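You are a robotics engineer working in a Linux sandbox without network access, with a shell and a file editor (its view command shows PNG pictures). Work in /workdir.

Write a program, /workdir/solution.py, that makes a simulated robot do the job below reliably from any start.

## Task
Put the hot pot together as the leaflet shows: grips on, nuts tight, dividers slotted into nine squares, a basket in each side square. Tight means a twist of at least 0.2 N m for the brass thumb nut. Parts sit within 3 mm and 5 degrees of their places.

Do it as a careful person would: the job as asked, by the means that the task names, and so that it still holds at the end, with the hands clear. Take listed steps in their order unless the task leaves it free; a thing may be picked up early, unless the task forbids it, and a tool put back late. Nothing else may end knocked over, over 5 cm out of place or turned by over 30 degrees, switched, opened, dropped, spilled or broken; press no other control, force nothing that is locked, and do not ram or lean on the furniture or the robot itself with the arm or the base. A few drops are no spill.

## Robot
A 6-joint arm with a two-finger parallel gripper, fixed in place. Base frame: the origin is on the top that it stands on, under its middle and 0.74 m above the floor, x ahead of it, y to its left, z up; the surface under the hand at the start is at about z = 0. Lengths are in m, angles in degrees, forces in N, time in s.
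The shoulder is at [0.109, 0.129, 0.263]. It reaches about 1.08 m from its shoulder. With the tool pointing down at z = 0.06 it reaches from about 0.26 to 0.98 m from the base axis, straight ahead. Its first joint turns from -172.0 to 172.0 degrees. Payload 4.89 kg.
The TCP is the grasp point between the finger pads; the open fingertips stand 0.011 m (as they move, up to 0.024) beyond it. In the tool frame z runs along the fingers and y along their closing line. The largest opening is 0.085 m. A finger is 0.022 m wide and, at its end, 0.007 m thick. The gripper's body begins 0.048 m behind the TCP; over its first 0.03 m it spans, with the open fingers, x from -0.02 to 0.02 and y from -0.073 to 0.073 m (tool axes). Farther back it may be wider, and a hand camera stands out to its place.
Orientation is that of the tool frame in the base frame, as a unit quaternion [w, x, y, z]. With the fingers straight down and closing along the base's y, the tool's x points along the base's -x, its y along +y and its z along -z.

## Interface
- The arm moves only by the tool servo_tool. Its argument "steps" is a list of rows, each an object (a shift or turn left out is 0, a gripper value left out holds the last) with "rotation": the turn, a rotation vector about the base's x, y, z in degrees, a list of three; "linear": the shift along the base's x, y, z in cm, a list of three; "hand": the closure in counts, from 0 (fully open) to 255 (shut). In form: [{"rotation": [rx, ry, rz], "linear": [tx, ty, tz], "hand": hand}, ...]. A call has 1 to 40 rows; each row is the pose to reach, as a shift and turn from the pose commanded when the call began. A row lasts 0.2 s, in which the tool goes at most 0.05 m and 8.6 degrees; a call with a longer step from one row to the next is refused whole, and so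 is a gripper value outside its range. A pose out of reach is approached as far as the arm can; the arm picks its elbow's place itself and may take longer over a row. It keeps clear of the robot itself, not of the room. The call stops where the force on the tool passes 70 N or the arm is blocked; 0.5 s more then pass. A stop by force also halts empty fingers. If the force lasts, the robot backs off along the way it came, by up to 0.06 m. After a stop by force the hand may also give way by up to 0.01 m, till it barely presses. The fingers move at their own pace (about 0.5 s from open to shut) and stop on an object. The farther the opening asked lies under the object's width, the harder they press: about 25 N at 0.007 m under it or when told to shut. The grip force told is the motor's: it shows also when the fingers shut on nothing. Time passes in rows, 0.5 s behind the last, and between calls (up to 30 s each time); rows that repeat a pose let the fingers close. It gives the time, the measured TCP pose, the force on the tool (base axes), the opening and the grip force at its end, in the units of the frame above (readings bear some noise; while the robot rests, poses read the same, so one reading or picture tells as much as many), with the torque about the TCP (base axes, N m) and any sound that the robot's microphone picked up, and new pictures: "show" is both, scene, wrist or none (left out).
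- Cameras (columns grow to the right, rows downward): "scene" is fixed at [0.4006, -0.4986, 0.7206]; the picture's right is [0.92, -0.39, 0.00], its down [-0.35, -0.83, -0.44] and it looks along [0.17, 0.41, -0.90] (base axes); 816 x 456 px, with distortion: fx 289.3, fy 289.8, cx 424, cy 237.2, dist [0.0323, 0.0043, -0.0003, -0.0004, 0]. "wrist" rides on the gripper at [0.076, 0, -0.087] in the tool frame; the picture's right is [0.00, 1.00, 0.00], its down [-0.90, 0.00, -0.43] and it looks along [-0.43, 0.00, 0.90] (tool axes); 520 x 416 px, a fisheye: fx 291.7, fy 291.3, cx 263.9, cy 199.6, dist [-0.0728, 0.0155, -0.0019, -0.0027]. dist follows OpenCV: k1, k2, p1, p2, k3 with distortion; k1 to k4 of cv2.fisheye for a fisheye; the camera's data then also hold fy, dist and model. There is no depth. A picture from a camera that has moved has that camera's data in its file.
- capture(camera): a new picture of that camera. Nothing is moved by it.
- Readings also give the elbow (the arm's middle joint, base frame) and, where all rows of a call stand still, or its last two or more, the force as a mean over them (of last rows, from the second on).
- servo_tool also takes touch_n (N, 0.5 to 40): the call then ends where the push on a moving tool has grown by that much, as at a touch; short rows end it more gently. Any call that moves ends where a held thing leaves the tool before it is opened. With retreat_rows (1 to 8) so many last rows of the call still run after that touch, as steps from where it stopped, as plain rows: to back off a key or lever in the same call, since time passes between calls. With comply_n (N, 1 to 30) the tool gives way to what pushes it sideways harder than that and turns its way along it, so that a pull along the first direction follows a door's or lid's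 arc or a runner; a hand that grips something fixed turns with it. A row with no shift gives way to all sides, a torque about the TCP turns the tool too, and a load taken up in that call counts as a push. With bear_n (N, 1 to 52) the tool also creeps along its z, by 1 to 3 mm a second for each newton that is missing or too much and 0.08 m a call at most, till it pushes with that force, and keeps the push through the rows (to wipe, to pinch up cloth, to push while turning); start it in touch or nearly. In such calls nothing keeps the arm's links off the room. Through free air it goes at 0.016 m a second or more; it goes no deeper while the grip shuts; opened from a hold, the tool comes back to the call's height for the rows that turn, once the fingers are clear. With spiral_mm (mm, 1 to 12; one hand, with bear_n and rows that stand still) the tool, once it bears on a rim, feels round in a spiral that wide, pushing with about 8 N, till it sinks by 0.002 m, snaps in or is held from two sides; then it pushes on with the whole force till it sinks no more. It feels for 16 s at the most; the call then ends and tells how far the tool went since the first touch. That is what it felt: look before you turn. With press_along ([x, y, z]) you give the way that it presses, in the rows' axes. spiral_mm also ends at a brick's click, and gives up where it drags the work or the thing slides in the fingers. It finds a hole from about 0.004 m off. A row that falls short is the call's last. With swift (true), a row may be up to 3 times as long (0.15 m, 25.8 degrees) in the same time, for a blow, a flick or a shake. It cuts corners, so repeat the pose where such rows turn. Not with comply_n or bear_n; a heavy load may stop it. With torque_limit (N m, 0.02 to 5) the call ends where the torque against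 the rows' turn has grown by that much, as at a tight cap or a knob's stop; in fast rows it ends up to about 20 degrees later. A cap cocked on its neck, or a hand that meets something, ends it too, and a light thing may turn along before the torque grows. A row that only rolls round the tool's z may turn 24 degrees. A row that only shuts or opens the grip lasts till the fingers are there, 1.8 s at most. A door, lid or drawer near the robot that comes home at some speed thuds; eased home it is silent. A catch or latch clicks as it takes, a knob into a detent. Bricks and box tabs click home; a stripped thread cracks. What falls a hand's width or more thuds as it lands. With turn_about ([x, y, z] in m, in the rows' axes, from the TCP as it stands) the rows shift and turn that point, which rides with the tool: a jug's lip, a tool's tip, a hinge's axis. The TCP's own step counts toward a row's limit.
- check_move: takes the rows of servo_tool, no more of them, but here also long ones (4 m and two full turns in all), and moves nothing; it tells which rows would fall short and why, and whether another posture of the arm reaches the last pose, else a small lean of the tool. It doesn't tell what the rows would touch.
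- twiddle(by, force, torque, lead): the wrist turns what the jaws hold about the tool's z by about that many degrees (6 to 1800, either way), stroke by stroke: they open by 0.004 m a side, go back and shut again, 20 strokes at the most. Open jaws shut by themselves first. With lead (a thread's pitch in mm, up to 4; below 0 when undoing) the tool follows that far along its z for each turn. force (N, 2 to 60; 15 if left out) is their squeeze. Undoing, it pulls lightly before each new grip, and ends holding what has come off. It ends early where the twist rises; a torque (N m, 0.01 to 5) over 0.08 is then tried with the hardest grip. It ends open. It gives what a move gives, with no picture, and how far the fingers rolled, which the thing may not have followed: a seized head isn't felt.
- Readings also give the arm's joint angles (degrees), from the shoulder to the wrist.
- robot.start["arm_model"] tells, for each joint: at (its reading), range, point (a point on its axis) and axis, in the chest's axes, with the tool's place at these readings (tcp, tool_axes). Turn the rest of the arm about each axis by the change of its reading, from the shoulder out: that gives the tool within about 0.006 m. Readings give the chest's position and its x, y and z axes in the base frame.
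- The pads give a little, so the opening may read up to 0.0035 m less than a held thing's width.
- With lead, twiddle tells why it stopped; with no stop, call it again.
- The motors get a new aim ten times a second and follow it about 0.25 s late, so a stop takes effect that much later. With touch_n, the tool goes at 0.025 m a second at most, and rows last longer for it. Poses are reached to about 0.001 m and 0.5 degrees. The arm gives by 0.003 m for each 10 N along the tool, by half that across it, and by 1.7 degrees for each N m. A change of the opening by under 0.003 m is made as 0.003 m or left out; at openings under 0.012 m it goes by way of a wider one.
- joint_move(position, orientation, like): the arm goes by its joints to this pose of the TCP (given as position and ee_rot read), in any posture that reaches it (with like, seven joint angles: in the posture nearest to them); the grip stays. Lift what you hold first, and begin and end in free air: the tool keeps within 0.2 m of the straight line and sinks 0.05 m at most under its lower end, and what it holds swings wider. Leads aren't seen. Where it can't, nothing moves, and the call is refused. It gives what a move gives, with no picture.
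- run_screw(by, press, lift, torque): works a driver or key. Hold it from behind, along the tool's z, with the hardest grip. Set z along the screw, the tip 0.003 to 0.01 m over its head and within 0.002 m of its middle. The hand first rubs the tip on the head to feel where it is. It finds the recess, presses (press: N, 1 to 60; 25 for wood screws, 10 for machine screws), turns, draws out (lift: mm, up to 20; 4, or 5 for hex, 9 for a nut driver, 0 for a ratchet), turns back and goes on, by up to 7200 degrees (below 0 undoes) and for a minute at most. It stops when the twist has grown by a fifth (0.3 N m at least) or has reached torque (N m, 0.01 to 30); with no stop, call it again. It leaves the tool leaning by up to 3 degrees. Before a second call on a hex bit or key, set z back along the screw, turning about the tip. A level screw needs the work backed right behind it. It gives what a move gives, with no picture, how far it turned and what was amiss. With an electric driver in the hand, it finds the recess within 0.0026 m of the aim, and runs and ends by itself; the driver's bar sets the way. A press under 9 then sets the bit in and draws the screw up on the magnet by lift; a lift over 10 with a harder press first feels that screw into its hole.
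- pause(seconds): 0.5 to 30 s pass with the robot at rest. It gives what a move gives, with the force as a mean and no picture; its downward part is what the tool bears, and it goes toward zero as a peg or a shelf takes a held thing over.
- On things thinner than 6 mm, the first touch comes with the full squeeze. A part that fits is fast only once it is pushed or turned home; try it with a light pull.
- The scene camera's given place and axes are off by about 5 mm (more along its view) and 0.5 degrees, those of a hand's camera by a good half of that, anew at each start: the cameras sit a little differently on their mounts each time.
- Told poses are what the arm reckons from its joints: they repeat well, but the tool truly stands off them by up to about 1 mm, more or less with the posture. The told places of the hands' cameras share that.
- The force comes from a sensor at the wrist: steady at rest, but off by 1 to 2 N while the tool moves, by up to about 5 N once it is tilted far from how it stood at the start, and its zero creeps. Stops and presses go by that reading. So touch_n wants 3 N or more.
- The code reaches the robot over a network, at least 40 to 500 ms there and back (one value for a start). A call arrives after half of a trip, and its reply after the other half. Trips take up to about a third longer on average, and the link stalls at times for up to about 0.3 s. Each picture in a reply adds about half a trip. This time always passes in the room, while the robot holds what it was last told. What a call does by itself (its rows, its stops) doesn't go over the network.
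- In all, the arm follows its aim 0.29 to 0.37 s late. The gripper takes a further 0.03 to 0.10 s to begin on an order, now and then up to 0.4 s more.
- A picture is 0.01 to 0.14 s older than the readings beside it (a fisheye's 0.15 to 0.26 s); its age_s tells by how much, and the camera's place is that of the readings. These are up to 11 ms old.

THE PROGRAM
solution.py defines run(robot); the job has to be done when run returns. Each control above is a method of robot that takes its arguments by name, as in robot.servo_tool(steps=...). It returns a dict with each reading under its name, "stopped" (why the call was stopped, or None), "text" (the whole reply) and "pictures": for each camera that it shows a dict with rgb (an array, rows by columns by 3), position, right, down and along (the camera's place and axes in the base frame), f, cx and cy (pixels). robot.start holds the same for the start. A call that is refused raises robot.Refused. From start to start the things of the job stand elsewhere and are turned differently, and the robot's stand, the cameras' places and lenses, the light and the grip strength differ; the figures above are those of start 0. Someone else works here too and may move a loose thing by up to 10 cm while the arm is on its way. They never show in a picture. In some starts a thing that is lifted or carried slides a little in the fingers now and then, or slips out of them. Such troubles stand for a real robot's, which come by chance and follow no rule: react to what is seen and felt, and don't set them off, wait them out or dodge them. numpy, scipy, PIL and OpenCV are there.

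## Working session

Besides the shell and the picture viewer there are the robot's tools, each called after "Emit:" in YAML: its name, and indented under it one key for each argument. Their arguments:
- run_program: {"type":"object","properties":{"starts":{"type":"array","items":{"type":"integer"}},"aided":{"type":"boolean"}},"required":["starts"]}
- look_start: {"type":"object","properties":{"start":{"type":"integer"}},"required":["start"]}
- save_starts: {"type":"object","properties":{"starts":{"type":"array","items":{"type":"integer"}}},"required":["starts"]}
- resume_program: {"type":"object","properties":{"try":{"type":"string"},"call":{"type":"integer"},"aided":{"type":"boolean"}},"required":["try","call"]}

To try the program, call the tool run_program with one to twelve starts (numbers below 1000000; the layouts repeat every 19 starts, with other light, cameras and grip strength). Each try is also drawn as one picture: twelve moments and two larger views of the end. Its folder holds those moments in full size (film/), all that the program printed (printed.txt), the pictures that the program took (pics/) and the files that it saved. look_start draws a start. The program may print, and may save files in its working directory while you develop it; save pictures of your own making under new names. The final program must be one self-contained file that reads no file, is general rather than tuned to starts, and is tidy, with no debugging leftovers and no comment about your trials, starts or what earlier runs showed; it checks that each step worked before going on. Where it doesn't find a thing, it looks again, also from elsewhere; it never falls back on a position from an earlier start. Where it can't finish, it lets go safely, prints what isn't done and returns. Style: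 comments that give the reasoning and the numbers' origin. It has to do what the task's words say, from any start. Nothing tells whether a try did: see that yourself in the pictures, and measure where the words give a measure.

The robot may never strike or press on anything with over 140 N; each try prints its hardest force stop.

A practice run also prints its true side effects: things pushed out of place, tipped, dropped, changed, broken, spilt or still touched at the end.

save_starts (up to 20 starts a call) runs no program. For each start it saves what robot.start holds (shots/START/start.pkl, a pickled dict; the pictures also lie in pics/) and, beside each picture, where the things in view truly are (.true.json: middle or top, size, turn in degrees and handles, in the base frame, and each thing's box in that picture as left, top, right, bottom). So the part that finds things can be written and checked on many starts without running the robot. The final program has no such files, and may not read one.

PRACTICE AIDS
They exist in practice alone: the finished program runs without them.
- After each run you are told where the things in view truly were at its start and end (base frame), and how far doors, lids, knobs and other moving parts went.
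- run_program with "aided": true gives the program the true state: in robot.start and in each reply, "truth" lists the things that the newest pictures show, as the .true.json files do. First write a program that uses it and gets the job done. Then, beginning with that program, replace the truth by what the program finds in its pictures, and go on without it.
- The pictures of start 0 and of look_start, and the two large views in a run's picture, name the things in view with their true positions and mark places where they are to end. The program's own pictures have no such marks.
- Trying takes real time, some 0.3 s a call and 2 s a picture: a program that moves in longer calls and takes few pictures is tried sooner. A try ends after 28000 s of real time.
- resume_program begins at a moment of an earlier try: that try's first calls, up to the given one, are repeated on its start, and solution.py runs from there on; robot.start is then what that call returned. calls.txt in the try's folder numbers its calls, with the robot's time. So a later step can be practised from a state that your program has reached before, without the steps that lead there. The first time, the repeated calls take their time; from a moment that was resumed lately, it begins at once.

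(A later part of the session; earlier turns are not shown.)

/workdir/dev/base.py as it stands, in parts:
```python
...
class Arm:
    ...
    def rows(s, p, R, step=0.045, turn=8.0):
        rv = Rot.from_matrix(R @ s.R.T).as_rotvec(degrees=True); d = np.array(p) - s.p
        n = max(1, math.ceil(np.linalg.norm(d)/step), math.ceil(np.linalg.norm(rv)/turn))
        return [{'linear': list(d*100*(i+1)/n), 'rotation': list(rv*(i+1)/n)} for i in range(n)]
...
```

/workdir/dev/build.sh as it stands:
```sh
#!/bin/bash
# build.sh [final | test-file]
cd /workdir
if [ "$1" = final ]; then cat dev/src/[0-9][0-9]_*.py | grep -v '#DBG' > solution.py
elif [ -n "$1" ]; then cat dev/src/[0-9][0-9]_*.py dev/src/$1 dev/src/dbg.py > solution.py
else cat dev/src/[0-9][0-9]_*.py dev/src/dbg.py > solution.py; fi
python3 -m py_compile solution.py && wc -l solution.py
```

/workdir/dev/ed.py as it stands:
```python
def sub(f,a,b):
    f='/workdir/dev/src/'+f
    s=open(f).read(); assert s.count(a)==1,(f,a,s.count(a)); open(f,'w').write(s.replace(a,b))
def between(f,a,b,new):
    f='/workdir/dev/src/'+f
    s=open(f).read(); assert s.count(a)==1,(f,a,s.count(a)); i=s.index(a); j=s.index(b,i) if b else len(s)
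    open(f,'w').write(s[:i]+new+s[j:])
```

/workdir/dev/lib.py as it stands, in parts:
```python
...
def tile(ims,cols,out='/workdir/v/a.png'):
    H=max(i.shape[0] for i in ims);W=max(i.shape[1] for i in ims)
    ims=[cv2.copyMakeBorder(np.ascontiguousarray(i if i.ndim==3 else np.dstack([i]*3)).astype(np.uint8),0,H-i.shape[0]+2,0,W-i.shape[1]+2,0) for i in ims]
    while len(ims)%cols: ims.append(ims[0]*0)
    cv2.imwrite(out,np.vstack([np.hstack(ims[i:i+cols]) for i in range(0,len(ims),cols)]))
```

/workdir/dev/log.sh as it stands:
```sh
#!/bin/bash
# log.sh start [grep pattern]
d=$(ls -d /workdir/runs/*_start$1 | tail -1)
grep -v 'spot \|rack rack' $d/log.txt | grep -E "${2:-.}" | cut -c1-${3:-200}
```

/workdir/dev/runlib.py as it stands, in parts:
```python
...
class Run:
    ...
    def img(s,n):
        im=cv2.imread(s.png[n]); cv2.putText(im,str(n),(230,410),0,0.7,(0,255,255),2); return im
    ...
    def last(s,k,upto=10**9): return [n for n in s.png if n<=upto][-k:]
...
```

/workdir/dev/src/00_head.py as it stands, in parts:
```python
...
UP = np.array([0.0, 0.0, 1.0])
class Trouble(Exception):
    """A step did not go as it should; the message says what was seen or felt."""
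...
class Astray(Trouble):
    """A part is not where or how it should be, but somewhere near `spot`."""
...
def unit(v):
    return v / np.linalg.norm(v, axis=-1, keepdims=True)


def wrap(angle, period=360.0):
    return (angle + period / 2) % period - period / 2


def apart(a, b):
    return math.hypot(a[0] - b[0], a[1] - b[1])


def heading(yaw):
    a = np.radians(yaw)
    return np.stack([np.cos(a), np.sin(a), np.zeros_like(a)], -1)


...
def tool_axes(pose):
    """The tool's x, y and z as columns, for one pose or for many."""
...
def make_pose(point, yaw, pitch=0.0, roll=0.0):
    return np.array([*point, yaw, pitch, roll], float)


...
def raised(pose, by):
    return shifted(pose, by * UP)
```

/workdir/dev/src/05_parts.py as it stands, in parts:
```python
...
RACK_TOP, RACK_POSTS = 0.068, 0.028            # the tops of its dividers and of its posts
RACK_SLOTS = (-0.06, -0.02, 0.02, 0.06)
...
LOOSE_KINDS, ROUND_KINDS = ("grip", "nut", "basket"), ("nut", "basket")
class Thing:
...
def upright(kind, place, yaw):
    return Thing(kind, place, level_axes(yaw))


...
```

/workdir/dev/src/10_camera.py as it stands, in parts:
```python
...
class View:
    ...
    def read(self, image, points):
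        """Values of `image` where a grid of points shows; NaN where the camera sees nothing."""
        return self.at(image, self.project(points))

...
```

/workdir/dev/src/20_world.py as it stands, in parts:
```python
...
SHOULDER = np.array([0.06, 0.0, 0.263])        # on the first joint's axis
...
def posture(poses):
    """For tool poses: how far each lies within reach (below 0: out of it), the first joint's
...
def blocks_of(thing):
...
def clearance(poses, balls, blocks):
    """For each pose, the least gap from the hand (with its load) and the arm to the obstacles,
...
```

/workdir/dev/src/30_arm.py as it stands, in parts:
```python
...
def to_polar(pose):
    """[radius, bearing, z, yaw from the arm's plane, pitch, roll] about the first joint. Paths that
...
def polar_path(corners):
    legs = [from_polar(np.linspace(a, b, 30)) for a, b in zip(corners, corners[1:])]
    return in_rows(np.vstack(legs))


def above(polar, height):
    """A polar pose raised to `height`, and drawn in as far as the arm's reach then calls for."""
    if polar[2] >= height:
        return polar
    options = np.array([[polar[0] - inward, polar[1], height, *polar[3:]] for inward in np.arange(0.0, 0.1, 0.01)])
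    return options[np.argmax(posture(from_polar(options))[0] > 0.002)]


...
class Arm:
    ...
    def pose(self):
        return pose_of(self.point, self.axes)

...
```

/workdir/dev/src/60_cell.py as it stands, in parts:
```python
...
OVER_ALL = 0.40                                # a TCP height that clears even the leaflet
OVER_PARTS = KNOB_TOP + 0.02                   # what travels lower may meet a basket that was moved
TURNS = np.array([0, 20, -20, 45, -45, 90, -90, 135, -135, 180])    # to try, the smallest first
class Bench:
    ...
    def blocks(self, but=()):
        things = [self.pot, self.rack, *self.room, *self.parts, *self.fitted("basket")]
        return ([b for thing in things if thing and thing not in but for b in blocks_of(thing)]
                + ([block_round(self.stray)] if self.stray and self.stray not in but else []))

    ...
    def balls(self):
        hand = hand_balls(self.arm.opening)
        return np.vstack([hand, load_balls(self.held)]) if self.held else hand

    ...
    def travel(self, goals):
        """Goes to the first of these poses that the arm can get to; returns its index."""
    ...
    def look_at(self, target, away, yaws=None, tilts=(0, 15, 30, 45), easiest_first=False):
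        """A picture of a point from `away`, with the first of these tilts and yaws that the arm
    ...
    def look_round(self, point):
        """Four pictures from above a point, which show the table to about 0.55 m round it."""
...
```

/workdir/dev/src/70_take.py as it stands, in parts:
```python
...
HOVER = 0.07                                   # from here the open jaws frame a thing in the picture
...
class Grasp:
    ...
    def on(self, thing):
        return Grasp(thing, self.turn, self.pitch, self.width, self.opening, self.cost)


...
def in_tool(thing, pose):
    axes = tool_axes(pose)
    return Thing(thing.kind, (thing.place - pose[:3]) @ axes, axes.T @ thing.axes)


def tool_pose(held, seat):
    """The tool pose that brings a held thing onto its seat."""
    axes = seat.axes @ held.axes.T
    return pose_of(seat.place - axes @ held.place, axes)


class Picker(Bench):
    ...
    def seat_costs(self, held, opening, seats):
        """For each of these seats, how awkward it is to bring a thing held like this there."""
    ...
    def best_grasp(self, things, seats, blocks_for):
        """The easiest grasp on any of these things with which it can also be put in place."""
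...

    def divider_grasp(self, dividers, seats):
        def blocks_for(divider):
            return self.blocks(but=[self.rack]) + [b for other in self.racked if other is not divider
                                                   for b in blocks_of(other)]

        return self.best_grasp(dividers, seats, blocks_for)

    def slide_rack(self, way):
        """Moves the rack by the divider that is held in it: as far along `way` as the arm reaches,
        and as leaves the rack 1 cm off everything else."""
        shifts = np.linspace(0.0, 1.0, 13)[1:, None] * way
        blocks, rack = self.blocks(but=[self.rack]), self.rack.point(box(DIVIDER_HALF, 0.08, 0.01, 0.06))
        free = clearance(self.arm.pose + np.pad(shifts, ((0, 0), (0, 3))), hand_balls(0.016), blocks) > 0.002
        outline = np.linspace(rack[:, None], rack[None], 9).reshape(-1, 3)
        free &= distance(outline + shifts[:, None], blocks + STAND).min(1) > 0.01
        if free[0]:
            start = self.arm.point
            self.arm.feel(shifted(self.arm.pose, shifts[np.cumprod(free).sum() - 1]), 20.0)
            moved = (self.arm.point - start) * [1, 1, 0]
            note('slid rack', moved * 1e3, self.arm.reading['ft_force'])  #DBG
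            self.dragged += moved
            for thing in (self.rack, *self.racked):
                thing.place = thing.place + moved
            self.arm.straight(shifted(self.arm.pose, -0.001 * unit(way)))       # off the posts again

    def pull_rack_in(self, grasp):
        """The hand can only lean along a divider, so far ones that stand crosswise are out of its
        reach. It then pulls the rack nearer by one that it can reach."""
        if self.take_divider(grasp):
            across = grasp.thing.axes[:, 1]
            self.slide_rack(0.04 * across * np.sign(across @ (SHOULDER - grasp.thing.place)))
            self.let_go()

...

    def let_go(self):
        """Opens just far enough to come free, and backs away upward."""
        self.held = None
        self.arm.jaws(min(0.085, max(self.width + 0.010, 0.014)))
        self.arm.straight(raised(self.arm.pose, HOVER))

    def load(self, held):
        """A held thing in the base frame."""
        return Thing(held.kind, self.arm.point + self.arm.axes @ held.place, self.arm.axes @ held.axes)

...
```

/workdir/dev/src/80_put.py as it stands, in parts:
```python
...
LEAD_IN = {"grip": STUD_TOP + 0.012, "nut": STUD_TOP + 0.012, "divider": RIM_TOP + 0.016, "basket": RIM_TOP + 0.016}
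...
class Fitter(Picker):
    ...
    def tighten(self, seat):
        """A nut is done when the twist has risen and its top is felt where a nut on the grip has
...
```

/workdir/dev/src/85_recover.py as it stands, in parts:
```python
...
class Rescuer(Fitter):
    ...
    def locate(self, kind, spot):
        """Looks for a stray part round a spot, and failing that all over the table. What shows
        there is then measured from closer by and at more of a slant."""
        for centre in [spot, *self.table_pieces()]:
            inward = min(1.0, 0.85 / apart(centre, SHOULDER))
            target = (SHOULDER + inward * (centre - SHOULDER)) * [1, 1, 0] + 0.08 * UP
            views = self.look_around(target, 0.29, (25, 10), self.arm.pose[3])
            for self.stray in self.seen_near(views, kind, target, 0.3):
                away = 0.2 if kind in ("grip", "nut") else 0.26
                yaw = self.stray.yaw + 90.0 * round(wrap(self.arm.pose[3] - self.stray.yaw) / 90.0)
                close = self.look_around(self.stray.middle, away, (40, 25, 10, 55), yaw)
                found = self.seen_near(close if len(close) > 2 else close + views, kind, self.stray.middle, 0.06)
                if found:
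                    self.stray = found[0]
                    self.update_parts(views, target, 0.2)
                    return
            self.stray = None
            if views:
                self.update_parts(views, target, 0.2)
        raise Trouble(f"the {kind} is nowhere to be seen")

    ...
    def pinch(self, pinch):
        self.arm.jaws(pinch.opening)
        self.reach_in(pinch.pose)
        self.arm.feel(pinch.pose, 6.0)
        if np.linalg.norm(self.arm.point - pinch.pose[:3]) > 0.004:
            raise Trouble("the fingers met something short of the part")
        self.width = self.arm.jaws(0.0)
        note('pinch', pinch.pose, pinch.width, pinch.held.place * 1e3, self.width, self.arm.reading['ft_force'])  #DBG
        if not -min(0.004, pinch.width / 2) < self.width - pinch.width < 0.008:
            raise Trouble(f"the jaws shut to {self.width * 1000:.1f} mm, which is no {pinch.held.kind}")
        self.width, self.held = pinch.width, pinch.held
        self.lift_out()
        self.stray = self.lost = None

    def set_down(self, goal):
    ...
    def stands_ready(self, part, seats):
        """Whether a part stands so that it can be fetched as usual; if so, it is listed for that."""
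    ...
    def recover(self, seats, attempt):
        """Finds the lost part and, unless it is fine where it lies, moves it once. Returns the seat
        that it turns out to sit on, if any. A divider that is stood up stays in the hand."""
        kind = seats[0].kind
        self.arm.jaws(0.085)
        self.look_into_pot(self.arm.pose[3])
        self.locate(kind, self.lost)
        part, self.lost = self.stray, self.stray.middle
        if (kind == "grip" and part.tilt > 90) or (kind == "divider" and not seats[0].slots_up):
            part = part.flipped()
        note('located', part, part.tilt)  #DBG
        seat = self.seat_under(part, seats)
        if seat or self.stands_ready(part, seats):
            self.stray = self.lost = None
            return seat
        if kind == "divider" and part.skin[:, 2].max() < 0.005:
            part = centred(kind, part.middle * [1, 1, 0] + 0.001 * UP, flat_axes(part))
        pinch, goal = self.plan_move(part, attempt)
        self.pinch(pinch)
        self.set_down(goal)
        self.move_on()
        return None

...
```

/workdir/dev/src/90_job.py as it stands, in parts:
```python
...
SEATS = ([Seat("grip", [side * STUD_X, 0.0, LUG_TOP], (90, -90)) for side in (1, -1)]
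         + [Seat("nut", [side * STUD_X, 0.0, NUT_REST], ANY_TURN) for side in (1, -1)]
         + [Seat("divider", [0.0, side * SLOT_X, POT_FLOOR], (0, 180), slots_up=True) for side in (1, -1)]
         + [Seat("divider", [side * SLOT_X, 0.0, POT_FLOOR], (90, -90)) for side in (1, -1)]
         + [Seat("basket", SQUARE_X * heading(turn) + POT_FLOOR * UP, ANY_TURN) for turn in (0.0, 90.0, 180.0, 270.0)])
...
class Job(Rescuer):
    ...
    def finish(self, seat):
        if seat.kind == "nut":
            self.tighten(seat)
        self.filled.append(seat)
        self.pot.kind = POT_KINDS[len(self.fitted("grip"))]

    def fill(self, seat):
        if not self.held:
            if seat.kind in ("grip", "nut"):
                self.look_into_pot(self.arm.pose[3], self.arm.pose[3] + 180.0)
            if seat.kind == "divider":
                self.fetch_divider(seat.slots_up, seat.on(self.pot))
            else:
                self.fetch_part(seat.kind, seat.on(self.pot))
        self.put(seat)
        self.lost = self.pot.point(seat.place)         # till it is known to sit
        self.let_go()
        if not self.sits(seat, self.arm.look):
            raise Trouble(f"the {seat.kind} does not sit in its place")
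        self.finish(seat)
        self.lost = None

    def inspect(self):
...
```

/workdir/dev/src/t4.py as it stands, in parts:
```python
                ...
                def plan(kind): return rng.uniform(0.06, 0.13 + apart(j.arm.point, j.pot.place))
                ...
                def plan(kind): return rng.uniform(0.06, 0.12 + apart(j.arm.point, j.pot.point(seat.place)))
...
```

```bash
cd /workdir; cat > /tmp/e.py <<'E'
exec(open('/workdir/dev/ed.py').read())
between('70_take.py','    def divider_grasp','    def slide_rack','''    def divider_grasp(self, dividers, among, seats):
        def blocks_for(divider):
            return self.blocks(but=[self.rack]) + [b for other in among if other is not divider for b in blocks_of(other)]

        return self.best_grasp(dividers, seats, blocks_for)

    def within_reach(self, seats, way=np.zeros(3)):
        """Those of the rack's dividers that the hand could take if the rack were moved by `way`."""
        moved = [Thing("divider", divider.place + way, divider.axes) for divider in self.racked]
        return [divider for divider, there in zip(self.racked, moved) if self.divider_grasp([there], moved, seats)]

''')
between('70_take.py','    def pull_rack_in','    def let_go','''    def bring_rack_in_reach(self, seats):
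        """The hand can only lean along a divider, so those that stand crosswise may be too far or
        too near for it. It then moves the rack by one that it can take; tells whether it did."""
        handles = self.within_reach(seats)
        if len(handles) in (0, len(self.racked)):
            return False
        ways = [shift * self.rack.axes[:, 1] for shift in (0.0, 0.02, -0.02, 0.04, -0.04, 0.07, -0.07)]
        way = max(ways, key=lambda way: len(self.within_reach(seats, way)))
        if not way.any():
            return False
        leading = max(handles, key=lambda divider: divider.place @ way)
        if self.take_divider(self.divider_grasp([leading], self.racked, seats)):
            self.slide_rack(way + 0.01 * unit(way))
            self.let_go()
        return True

    def fetch_divider(self, slots_up, seats):
        for attempt in range(5):
            wanted = [divider for divider, up in self.find_dividers() if up == slots_up]
            if not wanted:
                raise Astray(f"the rack holds no divider with its slots {'up' if slots_up else 'down'}", self.rack.place)
            if attempt < 2 and self.bring_rack_in_reach(seats):
                continue
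            grasp = self.divider_grasp(wanted, self.racked, seats)
            if grasp and self.take_divider(grasp):
                if not self.racked and self.dragged.any():
                    self.slide_rack(-self.dragged)
                self.arm.straight(raised(self.arm.pose, 0.11))
                return
        raise Trouble("no divider could be taken from the rack")

''')
sub('85_recover.py','''        if seat or self.stands_ready(part, seats):
            self.stray = self.lost = None
            return seat
''','''        if seat:
            return seat
        if self.stands_ready(part, seats):
            self.stray = self.lost = None
            return None
''')
sub('90_job.py','''        self.filled.append(seat)
''','''        self.filled.append(seat)
        self.stray = self.lost = None
''')
sub('90_job.py','''        self.finish(seat)
        self.lost = None
''','''        self.finish(seat)
''')
sub('90_job.py','''        if seat.kind == "nut":
            self.tighten(seat)
''','''        self.stray = None
        if seat.kind == "nut":
            self.tighten(seat)
''')
sub('90_job.py','''        self.stray = self.lost = None
''','''        self.lost = None
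''')
E
python3 /tmp/e.py && dev/build.sh
cat > dev/plan.py <<'E'
"""kinematic dry run of the planner on the true layouts, or on shuffled ones"""
exec(open('/workdir/dev/lib.py').read())
exec(open('/workdir/dev/src/90_job.py').read())
def note(*a): pass
WALLS={0:(-90,.745),2:(45,.74),5:(45,.688),7:(180,.245),8:(45,.74),9:(45,.688),10:(45,.74),11:(45,.74),14:(-45,.74)}
class FakeArm:
    def __init__(s,p): s.pose=make_pose(p,0.0); s.opening=0.085; s.len=0; s.mount=np.zeros(6); s.reading={'ft_force':0}
    point=property(lambda s:s.pose[:3].copy()); axes=property(lambda s:tool_axes(s.pose))
    def follow(s,rows,**k):
        assert posture(rows)[0].min()>-0.012,'reach'
        s.len+=len(rows); s.pose=rows[-1].copy(); s.pose[3]=wrap(s.pose[3]); return False
    def straight(s,g): s.follow(np.array([g]))
    def feel(s,g,*a,**k): s.straight(g); return False
    def jaws(s,o): s.opening=o; return o
    def look(s): return None
def layout(k,rng=None):
    st=pickle.load(open(f'/workdir/shots/{k}/start.pkl','rb'))
    J=json.load(open('/workdir/dev/layouts.json'))[str(k)]
    class R: start=st; Refused=KeyError
    j=Job(R); j.arm=FakeArm([*st['position'][:2],0.4]); y,d=WALLS.get(k,(0,.74))
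    j.pot=upright('pot',J['pot'][:2]+[0],J['pot'][2]); j.rack=upright('rack',J['rack'][:2]+[0],J['rack'][2])
    j.room=[upright('leaflet',J['leaflet'][:2]+[0],J['leaflet'][2]),upright('wall',d*heading(y),y)]
    j.parts=[upright(kind,p[:2]+[0],p[2]) for kind in LOOSE_KINDS for p in J[kind]]
    j.racked=[j.rack.moved(np.array([0,y,0.01,0,0,0])) for y in RACK_SLOTS]
    for d in j.racked: d.kind='divider'
    j.racked.sort(key=lambda d:-apart(d.place,j.pot.place))
    return j
def dry(j):
    bad=[]; info=[]
    j.look_round(j.pot.place+OVER_ALL*UP)
    divs=list(j.racked); up={id(d):i<2 for i,d in enumerate(divs)}
    def find_dividers():
        j.arm.jaws(0.085); j.look_at(j.rack.place+RACK_TOP*UP,0.28,j.rack.yaw+np.array([0,180,90,-90]),easiest_first=True)
        if j.last is not None and j.last in divs and j.last not in j.racked: j.last.place=j.last.place+j.dragged-j.d0
        j.racked=list(divs); return [(d,up[id(d)]) for d in divs]
    def take_divider(g):
        j.arm.jaws(g.opening); j.travel([raised(g.pose,HOVER)]); j.arm.straight(g.pose); j.width=j.arm.jaws(g.width)
        j.racked.remove(g.thing); j.held=in_tool(g.posed,g.pose); j.last=g.thing; j.d0=j.dragged.copy(); info.append(f'd{g.pitch}'); return True
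    j.find_dividers=find_dividers; j.take_divider=take_divider; j.last=None
    for seat in SEATS:
        try:
            seats=seat.on(j.pot)
            if seat.kind in('grip','nut'):
                for y in (j.arm.pose[3],j.arm.pose[3]+180): j.look_at(j.pot.point([0,0,.06]),0.26,y+TURNS,(15,0,30))
            if seat.kind=='divider':
                j.fetch_divider(seat.slots_up,seats); divs.remove(j.last)
                if j.dragged.any(): info.append(f'<{np.linalg.norm(j.dragged):.3f}>')
            else:
                ch=lambda: j.best_grasp([p for p in j.parts if p.kind==seat.kind],seats,lambda p:j.blocks(but=[p]))
                g=ch()
                if not g: raise Trouble('no grasp '+str([(p.place[:2].round(2),round(apart(p.place,SHOULDER),2)) for p in j.parts if p.kind==seat.kind]))
                j.look_at(g.thing.place,0.33,g.pose[3]+TURNS); g=ch()
                info.append(f'{g.pitch}'+('e' if seat.kind=='grip' and g.turn%180 else ''))
                j.arm.jaws(g.opening); j.travel([raised(g.pose,HOVER)]); j.arm.straight(g.pose); j.width=j.arm.jaws(g.width)
                j.parts.remove(g.thing)
                j.held=in_tool(g.posed,g.pose); j.arm.straight(raised(g.pose,0.11))
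            c=j.seat_costs(j.held,j.width+0.012,seats)
            goal=tool_pose(j.held,seats[c.argmin()]); j.travel([raised(goal,LEAD_IN[seat.kind]-seat.place[2])]); j.arm.straight(goal); j.let_go()
            j.filled.append(seat)
        except (Trouble,AssertionError) as t:
            import traceback
            bad.append(f'{seat.kind}: {t} @{[f.lineno for f in traceback.extract_tb(sys.exc_info()[2])][:3]}'); j.held=None
    return info,bad
if __name__=='__main__':
    for k in map(int,sys.argv[1:] or range(19)):
        t=time.time(); j=layout(k); info,bad=dry(j); print(k,' '.join(info),j.arm.len,bad,round(time.time()-t))
E
python3 dev/plan.py
```

```text
2398 solution.py
0 0 0 0 0 d-20 d-20 <0.030> d-20 <0.030> d-20 <0.030> d-20 0 0 0 0 657 [] 2
1 0 -45 0 -15 d-20 d-20 d-20 d-20 0 0 0 -30 706 [] 2
2 0 -15 0 0 d-20 d-20 d-20 d-20 0 0 -45 -45 771 [] 3
3 0 -30 0 -15 d-20 d-20 d-20 d-20 0 0 0 -30 737 [] 2
4 0 0 0 -15 d-20 d-20 d-20 d-20 0 0 -30 -45 777 [] 2
5 0 0 0 -15 d-20 d-20 d-20 d-20 0 0 0 0 668 [] 2
6 0 -30 0 -30 d-20 d-20 d-20 d-20 0 -15 -30 -30 663 ['basket: the arm has no free way there @[54, 63]'] 2
7 0 30 0 15 d-20 d-20 d-20 d-20 0 0 0 -30 718 [] 2
8 0 0 0 0 d-20 d-20 d-20 d-20 0 0 0 -30 733 [] 2
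9 0 -30 0 -30 d-20 d-20 d-20 d-20 0 0 -15 -30 735 [] 2
10 0 0 0 -30 d-20 d-20 d-20 d-20 0 0 -15 -30 704 [] 2
11 0 15e 0 15 d-20 d-20 d-20 d-20 0 0 0 -15 724 [] 2
12 0 0 0 0 d-20 d-20 d-20 d-20 0 0 0 -30 671 [] 2
13 0 -15 0 0 d-20 d-30 d-20 d-20 0 0 0 -30 707 [] 2
14 0 0 -15 -15 d-20 d-20 d-20 d-20 0 0 0 0 698 [] 2
15 0 -30e 0 0 d-20 d-20 d-20 d-20 0 0 0 -15 699 [] 2
16 0 0 0 0 d-20 d-20 d-20 <0.110> d-20 <0.110> d-20 <0.110> d-20 0 -15 -15 -15 703 [] 2
17 0 -30e 0 0 d-20 d-20 d-20 d-20 0 0 0 -15 721 [] 2
18 -15 -15 -15 -30 d-20 d-20 d-20 d-20 0 0 0 0 703 [] 2
```

```bash
cd /workdir; sed -n 54p dev/plan.py; python3 - <<'E'
exec(open('/workdir/dev/plan.py').read().split("if __name__")[0])
j=layout(6); 
tr=j.travel
def travel(goals):
    try: return tr(goals)
    except NoWay:
        a,b=j.arm.pose,np.array(goals)[0]; balls=j.balls()
        print(a,b,to_polar(a),to_polar(b),clearance(np.array([a,b]),balls,j.blocks()),posture(np.array([a,b]))[0])
        hang = max((balls[:, 3] - balls[:, :3] @ tool_axes(pose)[2]).max() for pose in (a,b)); print('hang',hang,[(balls[:, 3] - balls[:, :3] @ tool_axes(pose)[2]).max() for pose in (a,b)])
        A,B=to_polar(a),to_polar(b); h=OVER_PARTS+hang
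        rows=polar_path([A,above(A,h),above(B,h),B]); print(np.c_[rows,clearance(rows,balls,j.blocks()),posture(rows)[0]].round(3))
        raise
j.travel=travel
print(dry(j))
E
```

```text
                j.arm.jaws(g.opening); j.travel([raised(g.pose,HOVER)]); j.arm.straight(g.pose); j.width=j.arm.jaws(g.width)
[  0.3512  -0.8972   0.2214 -45.      15.       0.    ] [  0.4     -0.9405   0.1736  90.     -30.       0.    ] [  0.9432 -72.02     0.2214  27.02    15.       0.    ] [  1.     -70.1237   0.1736 160.1237 -30.       0.    ] [0.1044 0.0415] [0.0045 0.0001]
hang 0.024505256939871985 [np.float64(0.024505256939871985), np.float64(0.024311867033726814)]
[[  0.352  -0.898   0.221 -42.477  14.159   0.     -1.     -0.001]
 [  0.354  -0.9     0.219 -37.43   12.477   0.     -1.     -0.011]
 [  0.356  -0.902   0.217 -31.121  10.374   0.     -1.     -0.024]
 [  0.358  -0.904   0.214 -24.813   8.271   0.     -1.     -0.036]
 [  0.36   -0.906   0.212 -18.505   6.168   0.     -1.     -0.047]
 [  0.363  -0.908   0.21  -12.196   4.065   0.     -1.     -0.056]
 [  0.365  -0.91    0.208  -5.888   1.963   0.     -1.     -0.064]
 [  0.367  -0.912   0.205   0.421  -0.14    0.     -1.     -0.07 ]
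 [  0.369  -0.914   0.203   6.729  -2.243   0.     -1.     -0.074]
 [  0.372  -0.916   0.201  13.037  -4.346   0.     -1.     -0.076]
 [  0.374  -0.918   0.199  19.346  -6.449   0.     -1.     -0.076]
 [  0.376  -0.92    0.196  25.654  -8.551   0.     -1.     -0.074]
 [  0.379  -0.922   0.194  31.963 -10.654   0.     -1.     -0.07 ]
 [  0.381  -0.924   0.192  38.271 -12.757   0.     -1.     -0.064]
 [  0.383  -0.926   0.19   44.579 -14.86    0.     -1.     -0.057]
 [  0.386  -0.928   0.187  50.888 -16.963   0.     -1.     -0.049]
 [  0.388  -0.93    0.185  57.196 -19.065   0.     -1.     -0.04 ]
 [  0.39   -0.932   0.183  63.505 -21.168   0.     -1.     -0.03 ]
 [  0.392  -0.934   0.181  69.813 -23.271   0.     -1.     -0.02 ]
 [  0.395  -0.936   0.179  76.121 -25.374   0.     -1.     -0.01 ]
 [  0.397  -0.938   0.176  82.43  -27.477   0.     -1.     -0.   ]
 [  0.399  -0.94    0.174  87.477 -29.159   0.      0.042   0.005]
 [  0.4    -0.94    0.174  90.    -30.      0.      0.042   0.   ]]
(['0', '-30', '0', '-30', 'd-20', 'd-20', 'd-20', 'd-20', '0', '-15', '-30', '-30'], ['basket: the arm has no free way there @[54, 5, 63]'])
```

Emit:
run_program:
  starts: [16,38]
  aided: true

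```text
start 16: the program ran to its end; ended at 1340 s after 456 calls; force stops 0; side effects: none; picture: runs/023_start16/film.png
truly, at the start (base frame, m): hot pot middle [0.204, 0.557, 0.042], turned -170.0 degrees; divider middle [0.295, 0.946, 0.039], turned -3.0 degrees; divider middle [0.293, 0.906, 0.039], turned -3.0 degrees; divider middle [0.291, 0.866, 0.039], turned -3.0 degrees; divider middle [0.29, 0.826, 0.039], turned -3.0 degrees; dipping basket middle [0.308, 0.072, 0.055], turned -171.0 degrees; dipping basket middle [0.126, 0.346, 0.055], turned 104.0 degrees; dipping basket middle [0.442, 0.437, 0.055], turned -107.0 degrees; dipping basket middle [0.233, 0.259, 0.055], turned -6.0 degrees; wooden grip middle [0.468, 0.115, 0.007], turned -124.0 degrees; wooden grip middle [0.326, 0.322, 0.007], turned 41.0 degrees; brass thumb nut middle [0.398, 0.345, 0.007], turned -118.0 degrees; brass thumb nut middle [0.291, 0.18, 0.007], turned -177.0 degrees
truly, at the end (base frame, m): hot pot middle [0.203, 0.555, 0.042], turned -170.0 degrees; divider middle [0.197, 0.59, 0.033], turned 10.0 degrees; divider middle [0.209, 0.519, 0.033], turned 10.0 degrees; divider middle [0.238, 0.561, 0.033], turned -80.0 degrees; divider middle [0.168, 0.549, 0.033], turned -80.0 degrees; dipping basket middle [0.19, 0.627, 0.059], turned -116.0 degrees; dipping basket middle [0.216, 0.483, 0.059], turned 99.0 degrees; dipping basket middle [0.275, 0.568, 0.059], turned -82.0 degrees; dipping basket middle [0.132, 0.543, 0.059], turned 20.0 degrees; wooden grip middle [0.346, 0.58, 0.065], turned 10.0 degrees; wooden grip middle [0.059, 0.529, 0.065], turned 10.0 degrees; brass thumb nut middle [0.059, 0.529, 0.079], turned -85.0 degrees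; brass thumb nut middle [0.347, 0.58, 0.079], turned -158.0 degrees; leaflet middle [0.614, 0.539, 0.133], turned -91.0 degrees
Setback: no divider stands in the rack

start 38: the program ran to its end; ended at 3091 s after 997 calls; force stops 0; side effects: none; picture: runs/023_start38/film.png
truly, at the start (base frame, m): hot pot middle [0.58, -0.306, 0.042], turned -180.0 degrees; divider middle [0.918, -0.213, 0.039], turned -102.0 degrees; divider middle [0.879, -0.204, 0.039], turned -102.0 degrees; divider middle [0.839, -0.196, 0.039], turned -102.0 degrees; divider middle [0.8, -0.187, 0.039], turned -102.0 degrees; dipping basket middle [0.574, -0.111, 0.055], turned 140.0 degrees; dipping basket middle [0.094, -0.444, 0.055], turned -120.0 degrees; dipping basket middle [0.324, -0.289, 0.055], turned -45.0 degrees; dipping basket middle [0.225, -0.304, 0.055], turned 6.0 degrees; wooden grip middle [0.235, -0.521, 0.007], turned 116.0 degrees; wooden grip middle [0.415, -0.047, 0.007], turned 61.0 degrees; brass thumb nut middle [0.366, -0.424, 0.007], turned -165.0 degrees; brass thumb nut middle [0.283, -0.404, 0.007], turned -81.0 degrees; leaflet middle [0.567, -0.599, 0.133], turned -175.0 degrees
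truly, at the end (base frame, m): hot pot middle [0.657, -0.237, 0.042], turned 145.0 degrees; divider middle [0.921, -0.212, 0.039], turned -102.0 degrees; divider middle [0.636, -0.265, 0.033], turned 145.0 degrees; divider middle [0.694, 0.014, 0.029], turned -100.0 degrees; divider middle [0.678, -0.207, 0.033], turned 145.0 degrees; dipping basket middle [0.574, -0.111, 0.055], turned 140.0 degrees; dipping basket middle [0.094, -0.444, 0.055], turned -120.0 degrees; dipping basket middle [0.324, -0.289, 0.055], turned -45.0 degrees; dipping basket middle [0.225, -0.304, 0.055], turned 6.0 degrees; wooden grip middle [0.537, -0.155, 0.065], turned 145.0 degrees; wooden grip middle [0.777, -0.32, 0.065], turned -35.0 degrees; brass thumb nut middle [0.537, -0.154, 0.079], turned 172.0 degrees; brass thumb nut middle [0.777, -0.32, 0.079], turned -94.0 degrees; divider rack middle [0.862, -0.2, 0.014], turned 168.0 degrees
Setback: the jaws shut to 0.0 mm, which is no grip
Setback: it slipped out of the fingers
Setback: the divider does not go into its place
Setback: the divider does not go into its place
Setback: the divider does not go into its place
Setback: the divider does not go into its place
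Setback: the divider does not go into its place
Setback: the divider does not go into its place
Setback: the divider does not go into its place
Setback: the divider does not go into its place
Setback: the divider does not go into its place
Stopped: too many setbacks. Not done: divider, divider, basket, basket, basket, basket.
```

```bash
cd /workdir; dev/log.sh 38 . 200 | sed -n '/== divider/,$p' | head -110; echo; dev/log.sh 16 . 200 | sed -n '/== divider/,/== basket/p' | grep -v 'STOP\|lowered\|pot pot'
```

```text
[298 1065.6] == divider False None
[301 1072.9] divider divider[840.7,-196.0,10.0 yaw 77.50 tilt 0.0,0.0] 0.8297 -0.09762
[301 1072.9] divider divider[879.9,-205.0,10.0 yaw 77.50 tilt 0.0,0.0] 0.8837 0.723
[301 1072.9] divider divider[919.0,-213.1,10.0 yaw 77.50 tilt 0.0,0.0] 0.8121 0.5442
[301 1072.9] divider divider[801.3,-187.7,10.0 yaw 77.50 tilt 0.0,0.0] 0.8772 0.2503
[304 1082.5] hover -0.125 0.9807
[310 1095.8] grasp divider[801.3,-187.7,10.0 yaw 77.50 tilt 0.0,0.0] 180 -20 0.002 [   0.8    -0.19    0.07 -102.28  -19.82    0.  ]
[313 1103.5] pot pot with two grips[582.1,-304.3,0.4 yaw 0.27 tilt -0.0,-0.0] 0.8943 [-0.2474  1.4291  0.3656]
[318 1119.2]   STOP servo_tool stopped in row 39: touch (0.5779 -0.2673 0.0615) (0.2 -0.9 1.5) 0.002
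[318 1119.2] lowered 0.2123 (0.2 -0.9 1.5)
[323 1132.3]   STOP servo_tool stopped in row 22: touch (0.5814 -0.2651 0.0856) (0.3 -0.6 1.8) 0
[323 1132.3] lowered -0.3396 (0.3 -0.6 1.8)
[324 1134.2] == divider False None
[327 1140.7] divider divider[840.8,-195.2,10.0 yaw 77.50 tilt 0.0,0.0] 0.8307 0.00536
[327 1140.7] divider divider[879.9,-204.9,10.0 yaw 77.50 tilt 0.0,0.0] 0.7565 0.6869
[327 1140.7] divider divider[918.8,-213.2,10.0 yaw 78.00 tilt 0.0,0.0] 0.897 0.4653
[330 1150.8] hover 0.125 0.9712
[336 1163.9] grasp divider[879.9,-204.9,10.0 yaw 77.50 tilt 0.0,0.0] 180 -20 0.002 [   0.88   -0.21    0.07 -102.55  -20.15    0.09]
[339 1171.6] pot pot with two grips[581.6,-304.1,0.4 yaw -0.04 tilt -0.0,0.0] 0.918 [-0.4341  0.129   0.3695]
[344 1186.9]   STOP servo_tool stopped in row 37: touch (0.5775 -0.3397 0.0661) (0.2 0.1 2.2) 0.002
[344 1186.9] lowered 4.99 (0.2 0.1 2.2)
[345 1188.4]   STOP servo_tool stopped in row 3: touch (0.5775 -0.3397 0.0661) (0.5 -1 0) 0.002
[345 1188.4] lowered 4.99 (0.5 -1 0)
[350 1201.5]   STOP servo_tool stopped in row 21: touch (0.5815 -0.3364 0.0855) (0.4 0.3 1.5) 0
[350 1201.5] lowered -0.4396 (0.4 0.3 1.5)
[351 1203.5] == divider False None
[354 1210.0] divider divider[840.9,-196.5,10.0 yaw 77.50 tilt 0.0,0.0] 0.8377 0.003003
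[354 1210.0] divider divider[919.2,-213.5,10.0 yaw 78.00 tilt 0.0,0.0] 0.8303 0.4519
[357 1219.9] hover 0.125 0.9632
[363 1233.0] grasp divider[840.9,-196.5,10.0 yaw 77.50 tilt 0.0,0.0] 180 -20 0.002 [   0.84   -0.2     0.07 -102.63  -20.41    0.05]
[366 1239.7] pot pot with two grips[582.3,-304.1,-0.0 yaw 0.09 tilt -0.0,-0.0] 0.9748 [ 0.6622  0.0222 -0.0225]
[371 1253.0]   STOP servo_tool stopped in row 26: touch (0.6183 -0.3062 0.0902) (-0.9 -0.2 0.5) 0.002
[371 1253.0] lowered 28.78 (-0.9 -0.2 0.5)
[372 1254.5]   STOP servo_tool stopped in row 3: touch (0.6184 -0.3064 0.0899) (-0.3 -1.4 0.6) 0.002
[372 1254.5] lowered 28.48 (-0.3 -1.4 0.6)
[373 1272.1] spiral [ 0.39 -1.2  25.78] (the tool went since the first touch: [-0.0002, -0.0008, -0.0026])
[375 1275.3]   STOP servo_tool stopped in row 3: touch (0.6183 -0.3068 0.0875) (3.4 -0.9 0.7) 0.002
[375 1275.3] lowered 26.08 (3.4 -0.9 0.7)
[378 1281.2] pot pot with two grips[584.0,-303.7,0.0 yaw 0.20 tilt -0.0,-0.0] 0.9865 [1.68 0.46 0.03]
[382 1293.1]   STOP servo_tool stopped in row 26: touch (0.6194 -0.3066 0.0919) (-1.1 0.1 1.8) 0.002
[382 1293.1] lowered 30.48 (-1.1 0.1 1.8)
[383 1294.6]   STOP servo_tool stopped in row 3: touch (0.6194 -0.3066 0.0919) (-1.1 -0.4 1.4) 0.002
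[383 1294.6] lowered 30.48 (-1.1 -0.4 1.4)
[384 1312.1] spiral [-1.7   0.58 30.08] (the tool went since the first touch: [-0.0016, 0.0015, -0.0001])
[386 1315.3]   STOP servo_tool stopped in row 3: touch (0.6185 -0.3047 0.0916) (-1.2 -1.1 1.4) 0.002
[386 1315.3] lowered 30.18 (-1.2 -1.1 1.4)
[389 1321.2] pot pot with two grips[585.0,-302.0,0.1 yaw -0.30 tilt -0.0,-0.0] 1 [1.01 1.69 0.09]
[396 1338.5]   STOP servo_tool stopped in row 26: touch (0.6207 -0.3048 0.0915) (-1.6 -0.8 1.7) 0.002
[396 1338.5] lowered 30.08 (-1.6 -0.8 1.7)
[397 1340.1]   STOP servo_tool stopped in row 3: touch (0.6206 -0.3049 0.0914) (-1.3 -1 1.4) 0.002
[397 1340.1] lowered 29.98 (-1.3 -1 1.4)
[398 1357.6] spiral [ 1.92  1.6  29.18] (the tool went since the first touch: [0.002, 0.0023, -0.0006])
[400 1360.9]   STOP servo_tool stopped in row 3: touch (0.6228 -0.3023 0.0908) (-2.6 -3.3 1.7) 0.002
[400 1360.9] lowered 29.38 (-2.6 -3.3 1.7)
[403 1366.8] pot pot with two grips[587.7,-297.3,0.1 yaw -3.10 tilt -0.0,-0.0] 1.008 [2.76 4.62 0.14]
[410 1381.7]   STOP servo_tool stopped in row 14: touch (0.6229 -0.3017 0.1184) (-2.2 -2.6 -1.8) 0.002
[410 1381.7] lowered 56.98 (-2.2 -2.6 -1.8)
[411 1386.0]   STOP servo_tool stopped in row 17: touch (0.623 -0.3015 0.0911) (-1.3 -1.7 0.8) 0.002
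[411 1386.0] lowered 29.68 (-1.3 -1.7 0.8)
[412 1387.6]   STOP servo_tool stopped in row 4: touch (0.623 -0.3016 0.091) (-0.7 -1.1 1.3) 0.002
[412 1387.6] lowered 29.58 (-0.7 -1.1 1.3)
[413 1405.1] spiral [ 1.55  1.94 29.18] (the tool went since the first touch: [0.0017, 0.0019, -0.0005])
[415 1408.4]   STOP servo_tool stopped in row 3: touch (0.625 -0.2991 0.0907) (-2.6 -3.2 1.7) 0.002
[415 1408.4] lowered 29.28 (-2.6 -3.2 1.7)
[416 1410.3] TROUBLE the divider does not go into its place
[416 1410.3] == divider True None
[422 1424.4]   STOP servo_tool stopped in row 12: touch (0.6888 0.021 0.0593) (-1.6 -0.3 1.3) 0.002
[422 1424.4] lowered 1.879 (-1.6 -0.3 1.3)
[422 1424.4] set down [  0.69   0.02   0.06 -59.66 -19.69   0.14] 1.879
[426 1431.0] anew -20.12 0.5194
[432 1441.2] grasp divider[687.8,22.5,0.0 yaw -239.61 tilt 0.0,0.0] 180 -25 0.002 [  0.69   0.02   0.06 -59.95 -25.22   0.42]
[433 1443.4] == divider False None
[435 1448.3] pot pot with two grips[589.7,-293.7,-0.0 yaw -5.45 tilt -0.0,-0.0] 0.9829 [ 1.99  3.7  -0.02]
[440 1461.8]   STOP servo_tool stopped in row 27: touch (0.6242 -0.3002 0.0877) (-0.7 -0.7 -0.2) 0.002
[440 1461.8] lowered 27.09 (-0.7 -0.7 -0.2)
[441 1463.4]   STOP servo_tool stopped in row 4: touch (0.6242 -0.3006 0.0873) (-0.6 -0.3 0.9) 0.002
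[441 1463.4] lowered 26.69 (-0.6 -0.3 0.9)
[442 1481.0] spiral [ 1.66  1.56 25.29] (the tool went since the first touch: [0.0021, 0.0025, -0.0012])
[444 1484.2]   STOP servo_tool stopped in row 3: touch (0.6266 -0.2985 0.0858) (-5.5 -1.1 1.5) 0.002
[444 1484.2] lowered 25.19 (-5.5 -1.1 1.5)
[447 1490.3] pot pot with two grips[592.7,-289.5,0.1 yaw -7.24 tilt -0.0,-0.0] 1.007 [2.97 4.12 0.07]
[454 1508.2]   STOP servo_tool stopped in row 28: touch (0.6276 -0.2975 0.0863) (-1.3 -1 1.5) 0.002
[454 1508.2] lowered 25.69 (-1.3 -1 1.5)
[455 1509.7]   STOP servo_tool stopped in row 3: touch (0.6274 -0.2976 0.0862) (-0.9 -0.4 1.6) 0.002
[455 1509.7] lowered 25.59 (-0.9 -0.4 1.6)
[456 1527.2] spiral [ 1.13  1.15 24.99] (the tool went since the first touch: [0.0014, 0.0018, -0.0006])
[458 1530.5]   STOP servo_tool stopped in row 3: touch (0.629 -0.2959 0.0856) (-4.5 -3.1 1.4) 0.002
[458 1530.5] lowered 24.99 (-4.5 -3.1 1.4)
[461 1536.5] pot pot with two grips[595.7,-284.9,0.1 yaw -9.84 tilt -0.0,-0.0] 0.9797 [2.98 4.6  0.06]
[468 1554.3]   STOP servo_tool stopped in row 28: touch (0.6295 -0.2943 0.0854) (-0.6 -2 1.8) 0.002
[468 1554.3] lowered 24.79 (-0.6 -2 1.8)
[469 1555.8]   STOP servo_tool stopped in row 3: touch (0.6295 -0.2943 0.0854) (-0.3 -1.5 1.6) 0.002
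[469 1555.8] lowered 24.79 (-0.3 -1.5 1.6)
[470 1573.3] spiral [ 2.45 -0.96 23.99] (the tool went since the first touch: [0.0032, -0.0005, -0.001])
[472 1576.6]   STOP servo_tool stopped in row 3: touch (0.6326 -0.2951 0.0845) (0.3 2 1.3) 0.002
[472 1576.6] lowered 23.89 (0.3 2 1.3)
[475 1582.8] pot pot with two grips[600.4,-282.9,0.1 yaw -13.02 tilt -0.0,-0.0] 0.9931 [4.74 2.06 0.08]
[482 1598.0]   STOP servo_tool stopped in row 14: touch (0.6339 -0.2947 0.1182) (-0.8 -1.2 0.7) 0.002
[482 1598.0] lowered 57.59 (-0.8 -1.2 0.7)
[483 1599.6]   STOP servo_tool stopped in row 4: touch (0.6344 -0.2944 0.1181) (-1 -1.3 0.2) 0.002
[483 1599.6] lowered 57.49 (-1 -1.3 0.2)
[484 1609.0]   STOP servo_tool stopped in row 5: it sank and bears again, or is held from two sides (0.6336 -0.2998 0.1113) (-0.4 -1.5 1.5) 0.002
[484 1609.0] spiral [-0.7  -5.99 50.69] (the tool went since the first touch: [-0.0002, -0.0055, -0.0068])
[486 1612.3]   STOP servo_tool stopped in row 4: touch (0.6335 -0.3 0.1112) (-0.1 -0.4 1.1) 0.002
[486 1612.3] lowered 50.59 (-0.1 -0.4 1.1)
[487 1614.1] TROUBLE the divider does not go into its place
[487 1614.1] == divider True None
[493 1628.2]   STOP servo_tool stopped in row 12: touch (0.7008 0.0139 0.0582) (-1 -0.4 2.3) 0.002
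[493 1628.2] lowered 1.588 (-1 -0.4 2.3)
[493 1628.2] set down [  0.7    0.01   0.06 -80.2  -24.76   0.01] 1.588

[182 707.0] == divider False None
[185 713.5] divider divider[292.6,866.0,10.0 yaw -182.50 tilt 0.0,0.0] 0.6977 -0.04436
[185 713.5] divider divider[291.4,826.0,10.0 yaw -182.50 tilt 0.0,0.0] 0.2139 0.08124
[185 713.5] divider divider[293.6,906.0,10.0 yaw -182.50 tilt 0.0,0.0] 0.6388 0.6485
[185 713.5] divider divider[295.1,945.6,10.0 yaw -182.50 tilt 0.0,0.0] 0.695 0.5759
[190 733.6] hover 0.125 0.9174
[192 739.1] grasp divider[292.6,866.0,10.0 yaw -182.50 tilt 0.0,0.0] 0 -20 0.0019 [  0.29   0.87   0.07 177.54 -20.03   0.09]
[193 747.9] slid rack [ -3.7 -79.4  -0. ] (0.5 2 -0.2)
[199 757.6] divider divider[289.6,787.2,10.0 yaw -182.50 tilt 0.0,0.0] 0.5692 -0.01606
[199 757.6] divider divider[287.4,748.2,10.0 yaw -182.50 tilt 0.0,0.0] 0.2164 -0.01278
[199 757.6] divider divider[292.9,868.2,10.0 yaw -182.50 tilt 0.0,0.0] 0.5441 0.6297
[199 757.6] divider divider[292.6,828.2,10.0 yaw -182.50 tilt 0.0,0.0] 0.4253 0.6499
[202 765.0] hover -0.375 0.8932
[207 775.1] grasp divider[292.9,868.2,10.0 yaw -182.50 tilt 0.0,0.0] 0 -20 0.0019 [  0.29   0.87   0.07 177.54 -20.05   0.09]
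[221 809.8] == divider False None
[224 815.5] divider divider[287.2,748.2,10.0 yaw -182.50 tilt 0.0,0.0] 0.2196 0.009351
[224 815.5] divider divider[288.9,791.3,10.0 yaw -182.50 tilt 0.0,0.0] 0.6755 -0.1072
[224 815.5] divider divider[292.4,828.1,10.0 yaw -182.50 tilt 0.0,0.0] 0.5325 0.5697
[227 822.6] hover 0.875 0.9006
[233 834.2] grasp divider[292.4,828.1,10.0 yaw -182.50 tilt 0.0,0.0] 0 -20 0.0019 [  0.29   0.83   0.07 177.5  -20.29  -0.37]
[247 869.2] == divider False None
[250 875.4] divider divider[287.5,748.3,10.0 yaw -182.50 tilt 0.0,0.0] 0.2283 -0.00951
[250 875.4] divider divider[290.0,791.2,10.0 yaw -182.50 tilt 0.0,0.0] 0.6387 -0.086
[253 882.9] hover 0.375 0.9575
[259 894.9] grasp divider[290.0,791.2,10.0 yaw -182.50 tilt 0.0,0.0] 0 -20 0.0019 [  0.29   0.79   0.07 177.48 -20.17  -0.25]
[260 903.6] slid rack [ 3.8 79.1 -0. ] (0.5 -1.9 0.2)
[275 940.6] == divider False None
[279 951.7] divider divider[327.5,826.7,10.0 yaw -183.00 tilt 0.0,0.0] 0 -0.03259
[282 957.7] divider divider[320.5,826.7,10.0 yaw -183.00 tilt 0.0,0.0] 0 0.01855
[285 963.8] divider divider[320.2,826.8,10.0 yaw -183.00 tilt 0.0,0.0] 0.006599 -0.01454
[288 970.0] divider divider[323.5,826.7,10.0 yaw -183.00 tilt 0.0,0.0] 0 -0.03776
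[288 970.0] TROUBLE no divider stands in the rack
[288 970.0] == divider True None
[288 970.0] == divider False [0.2964 0.9303 0.    ]
[299 997.4] plate divider[293.0,826.5,67.5 yaw -182.75 tilt 0.4,-0.7] 179.2 (0.5932 0.5955 0.623 0.6298 0.6358) 0.655 0.1254 0.05433
[299 997.4] near ((divider[293.0,826.5,67.5 yaw -182.75 tilt 0.4,-0.7] 0.655))
[308 1023.1] plate divider[293.9,828.0,7.8 yaw -182.42 tilt 0.1,1.9] 1.953 (0.4758 0.4888 0.5057 0.5336 0.5443) 0.5795 -0.004269 0.239
[308 1023.1] near ((divider[294.1,829.9,65.7 yaw -2.42 tilt 0.1,-1.9] 0.5795))
[308 1023.1] located divider[293.9,828.0,7.8 yaw -182.42 tilt 0.1,1.9] 1.953
[308 1023.1] stage 0 1167 6
[317 1046.7] pinch [  0.29   0.83   0.08 177.58   0.12  -1.95] 0.002 [ 0.    0.   68.02] 0.0019 (-0.7 1.3 -0.2)
[317 1046.7] lift [ 0.  0. 20.]
[326 1072.0] set down [ 0.54  0.13  0.07 19.92  0.13 -0.09] -2.717
[330 1078.3] anew -0.875 0.9757
[336 1087.2] grasp divider[543.3,134.3,0.0 yaw 19.92 tilt 0.0,0.0] 0 -25 0.0019 [  0.55   0.14   0.06  20.46 -24.73  -0.24]
[337 1089.1] == divider False None
[350 1123.9] == basket False None
```

View /workdir/runs/023_start38/film.png

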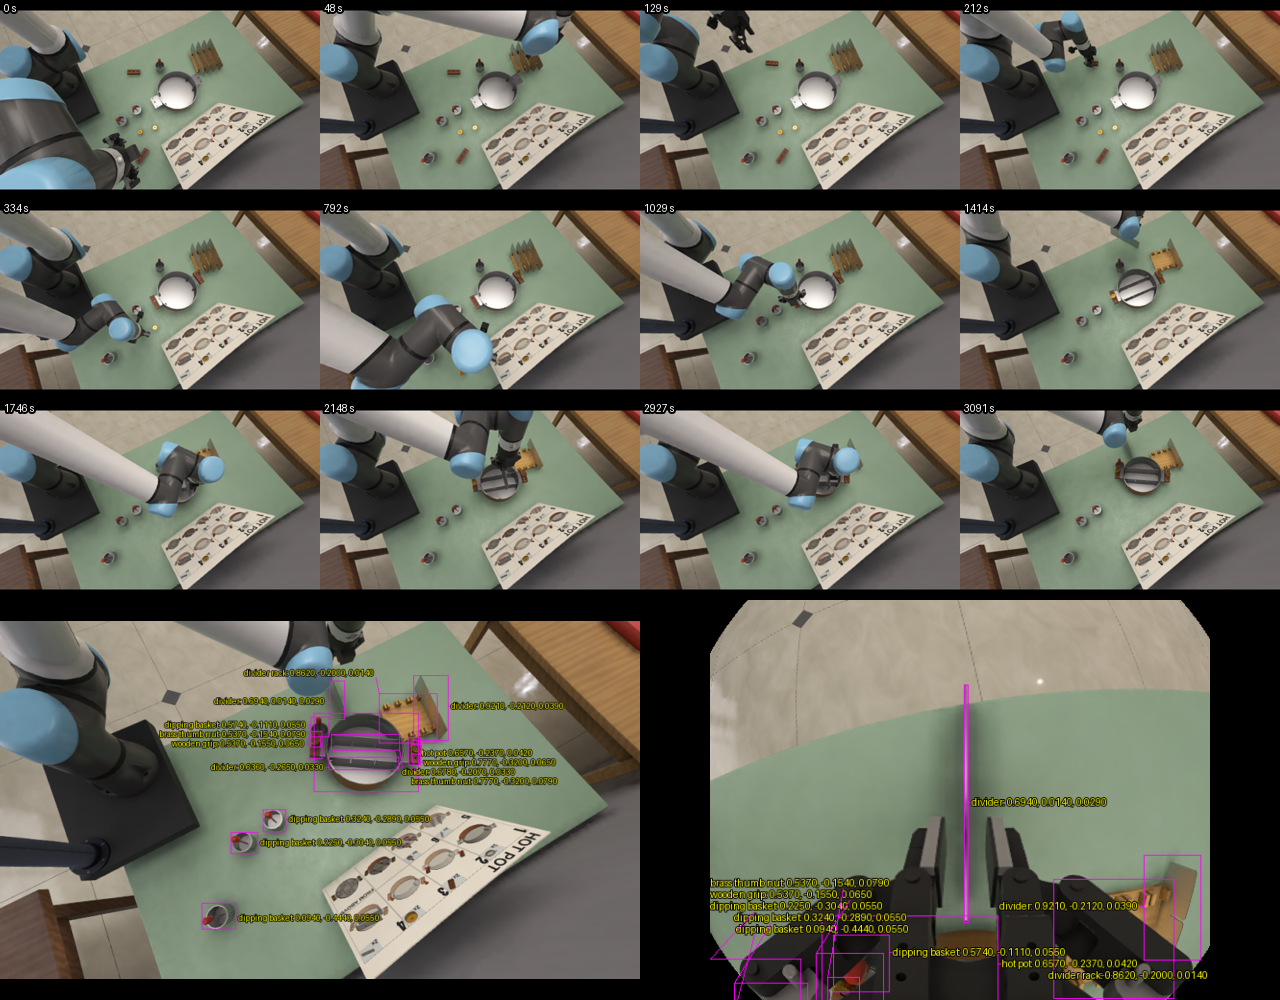

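```bash
cd /workdir; cat runs/0{18,19,20,21,22,23}_*/log.txt | grep '\] divider divider' | awk '{print $(NF-1), $NF}' > /tmp/s.txt; python3 - <<'E'
import numpy as np
a=np.loadtxt('/tmp/s.txt'); print(len(a)); 
print('plain',np.histogram(a[:,0],np.arange(-0.1,1.11,0.1))[0])
print('depth',np.histogram(a[a[:,0]>0.15,1],np.arange(-0.3,0.91,0.05))[0])
exec(open('/workdir/dev/runlib.py').read())
r=Run('023_start16'); q=Run('023_start38')
ims=[cv2.resize(x.img(n)[20:260,110:410],None,fx=2,fy=2,interpolation=cv2.INTER_CUBIC) for x,n in ((r,185),(r,279),(q,301),(q,304))]
tile(ims,2)
E
```

```text
349
plain [ 0  4  0  6  2 43 38 61 86 90 19  0]
depth [  0   0   1   2  10 120  77  10   0   0   0   1   0   0   2  10  20  30
  38  19   5   0   0   0]
```

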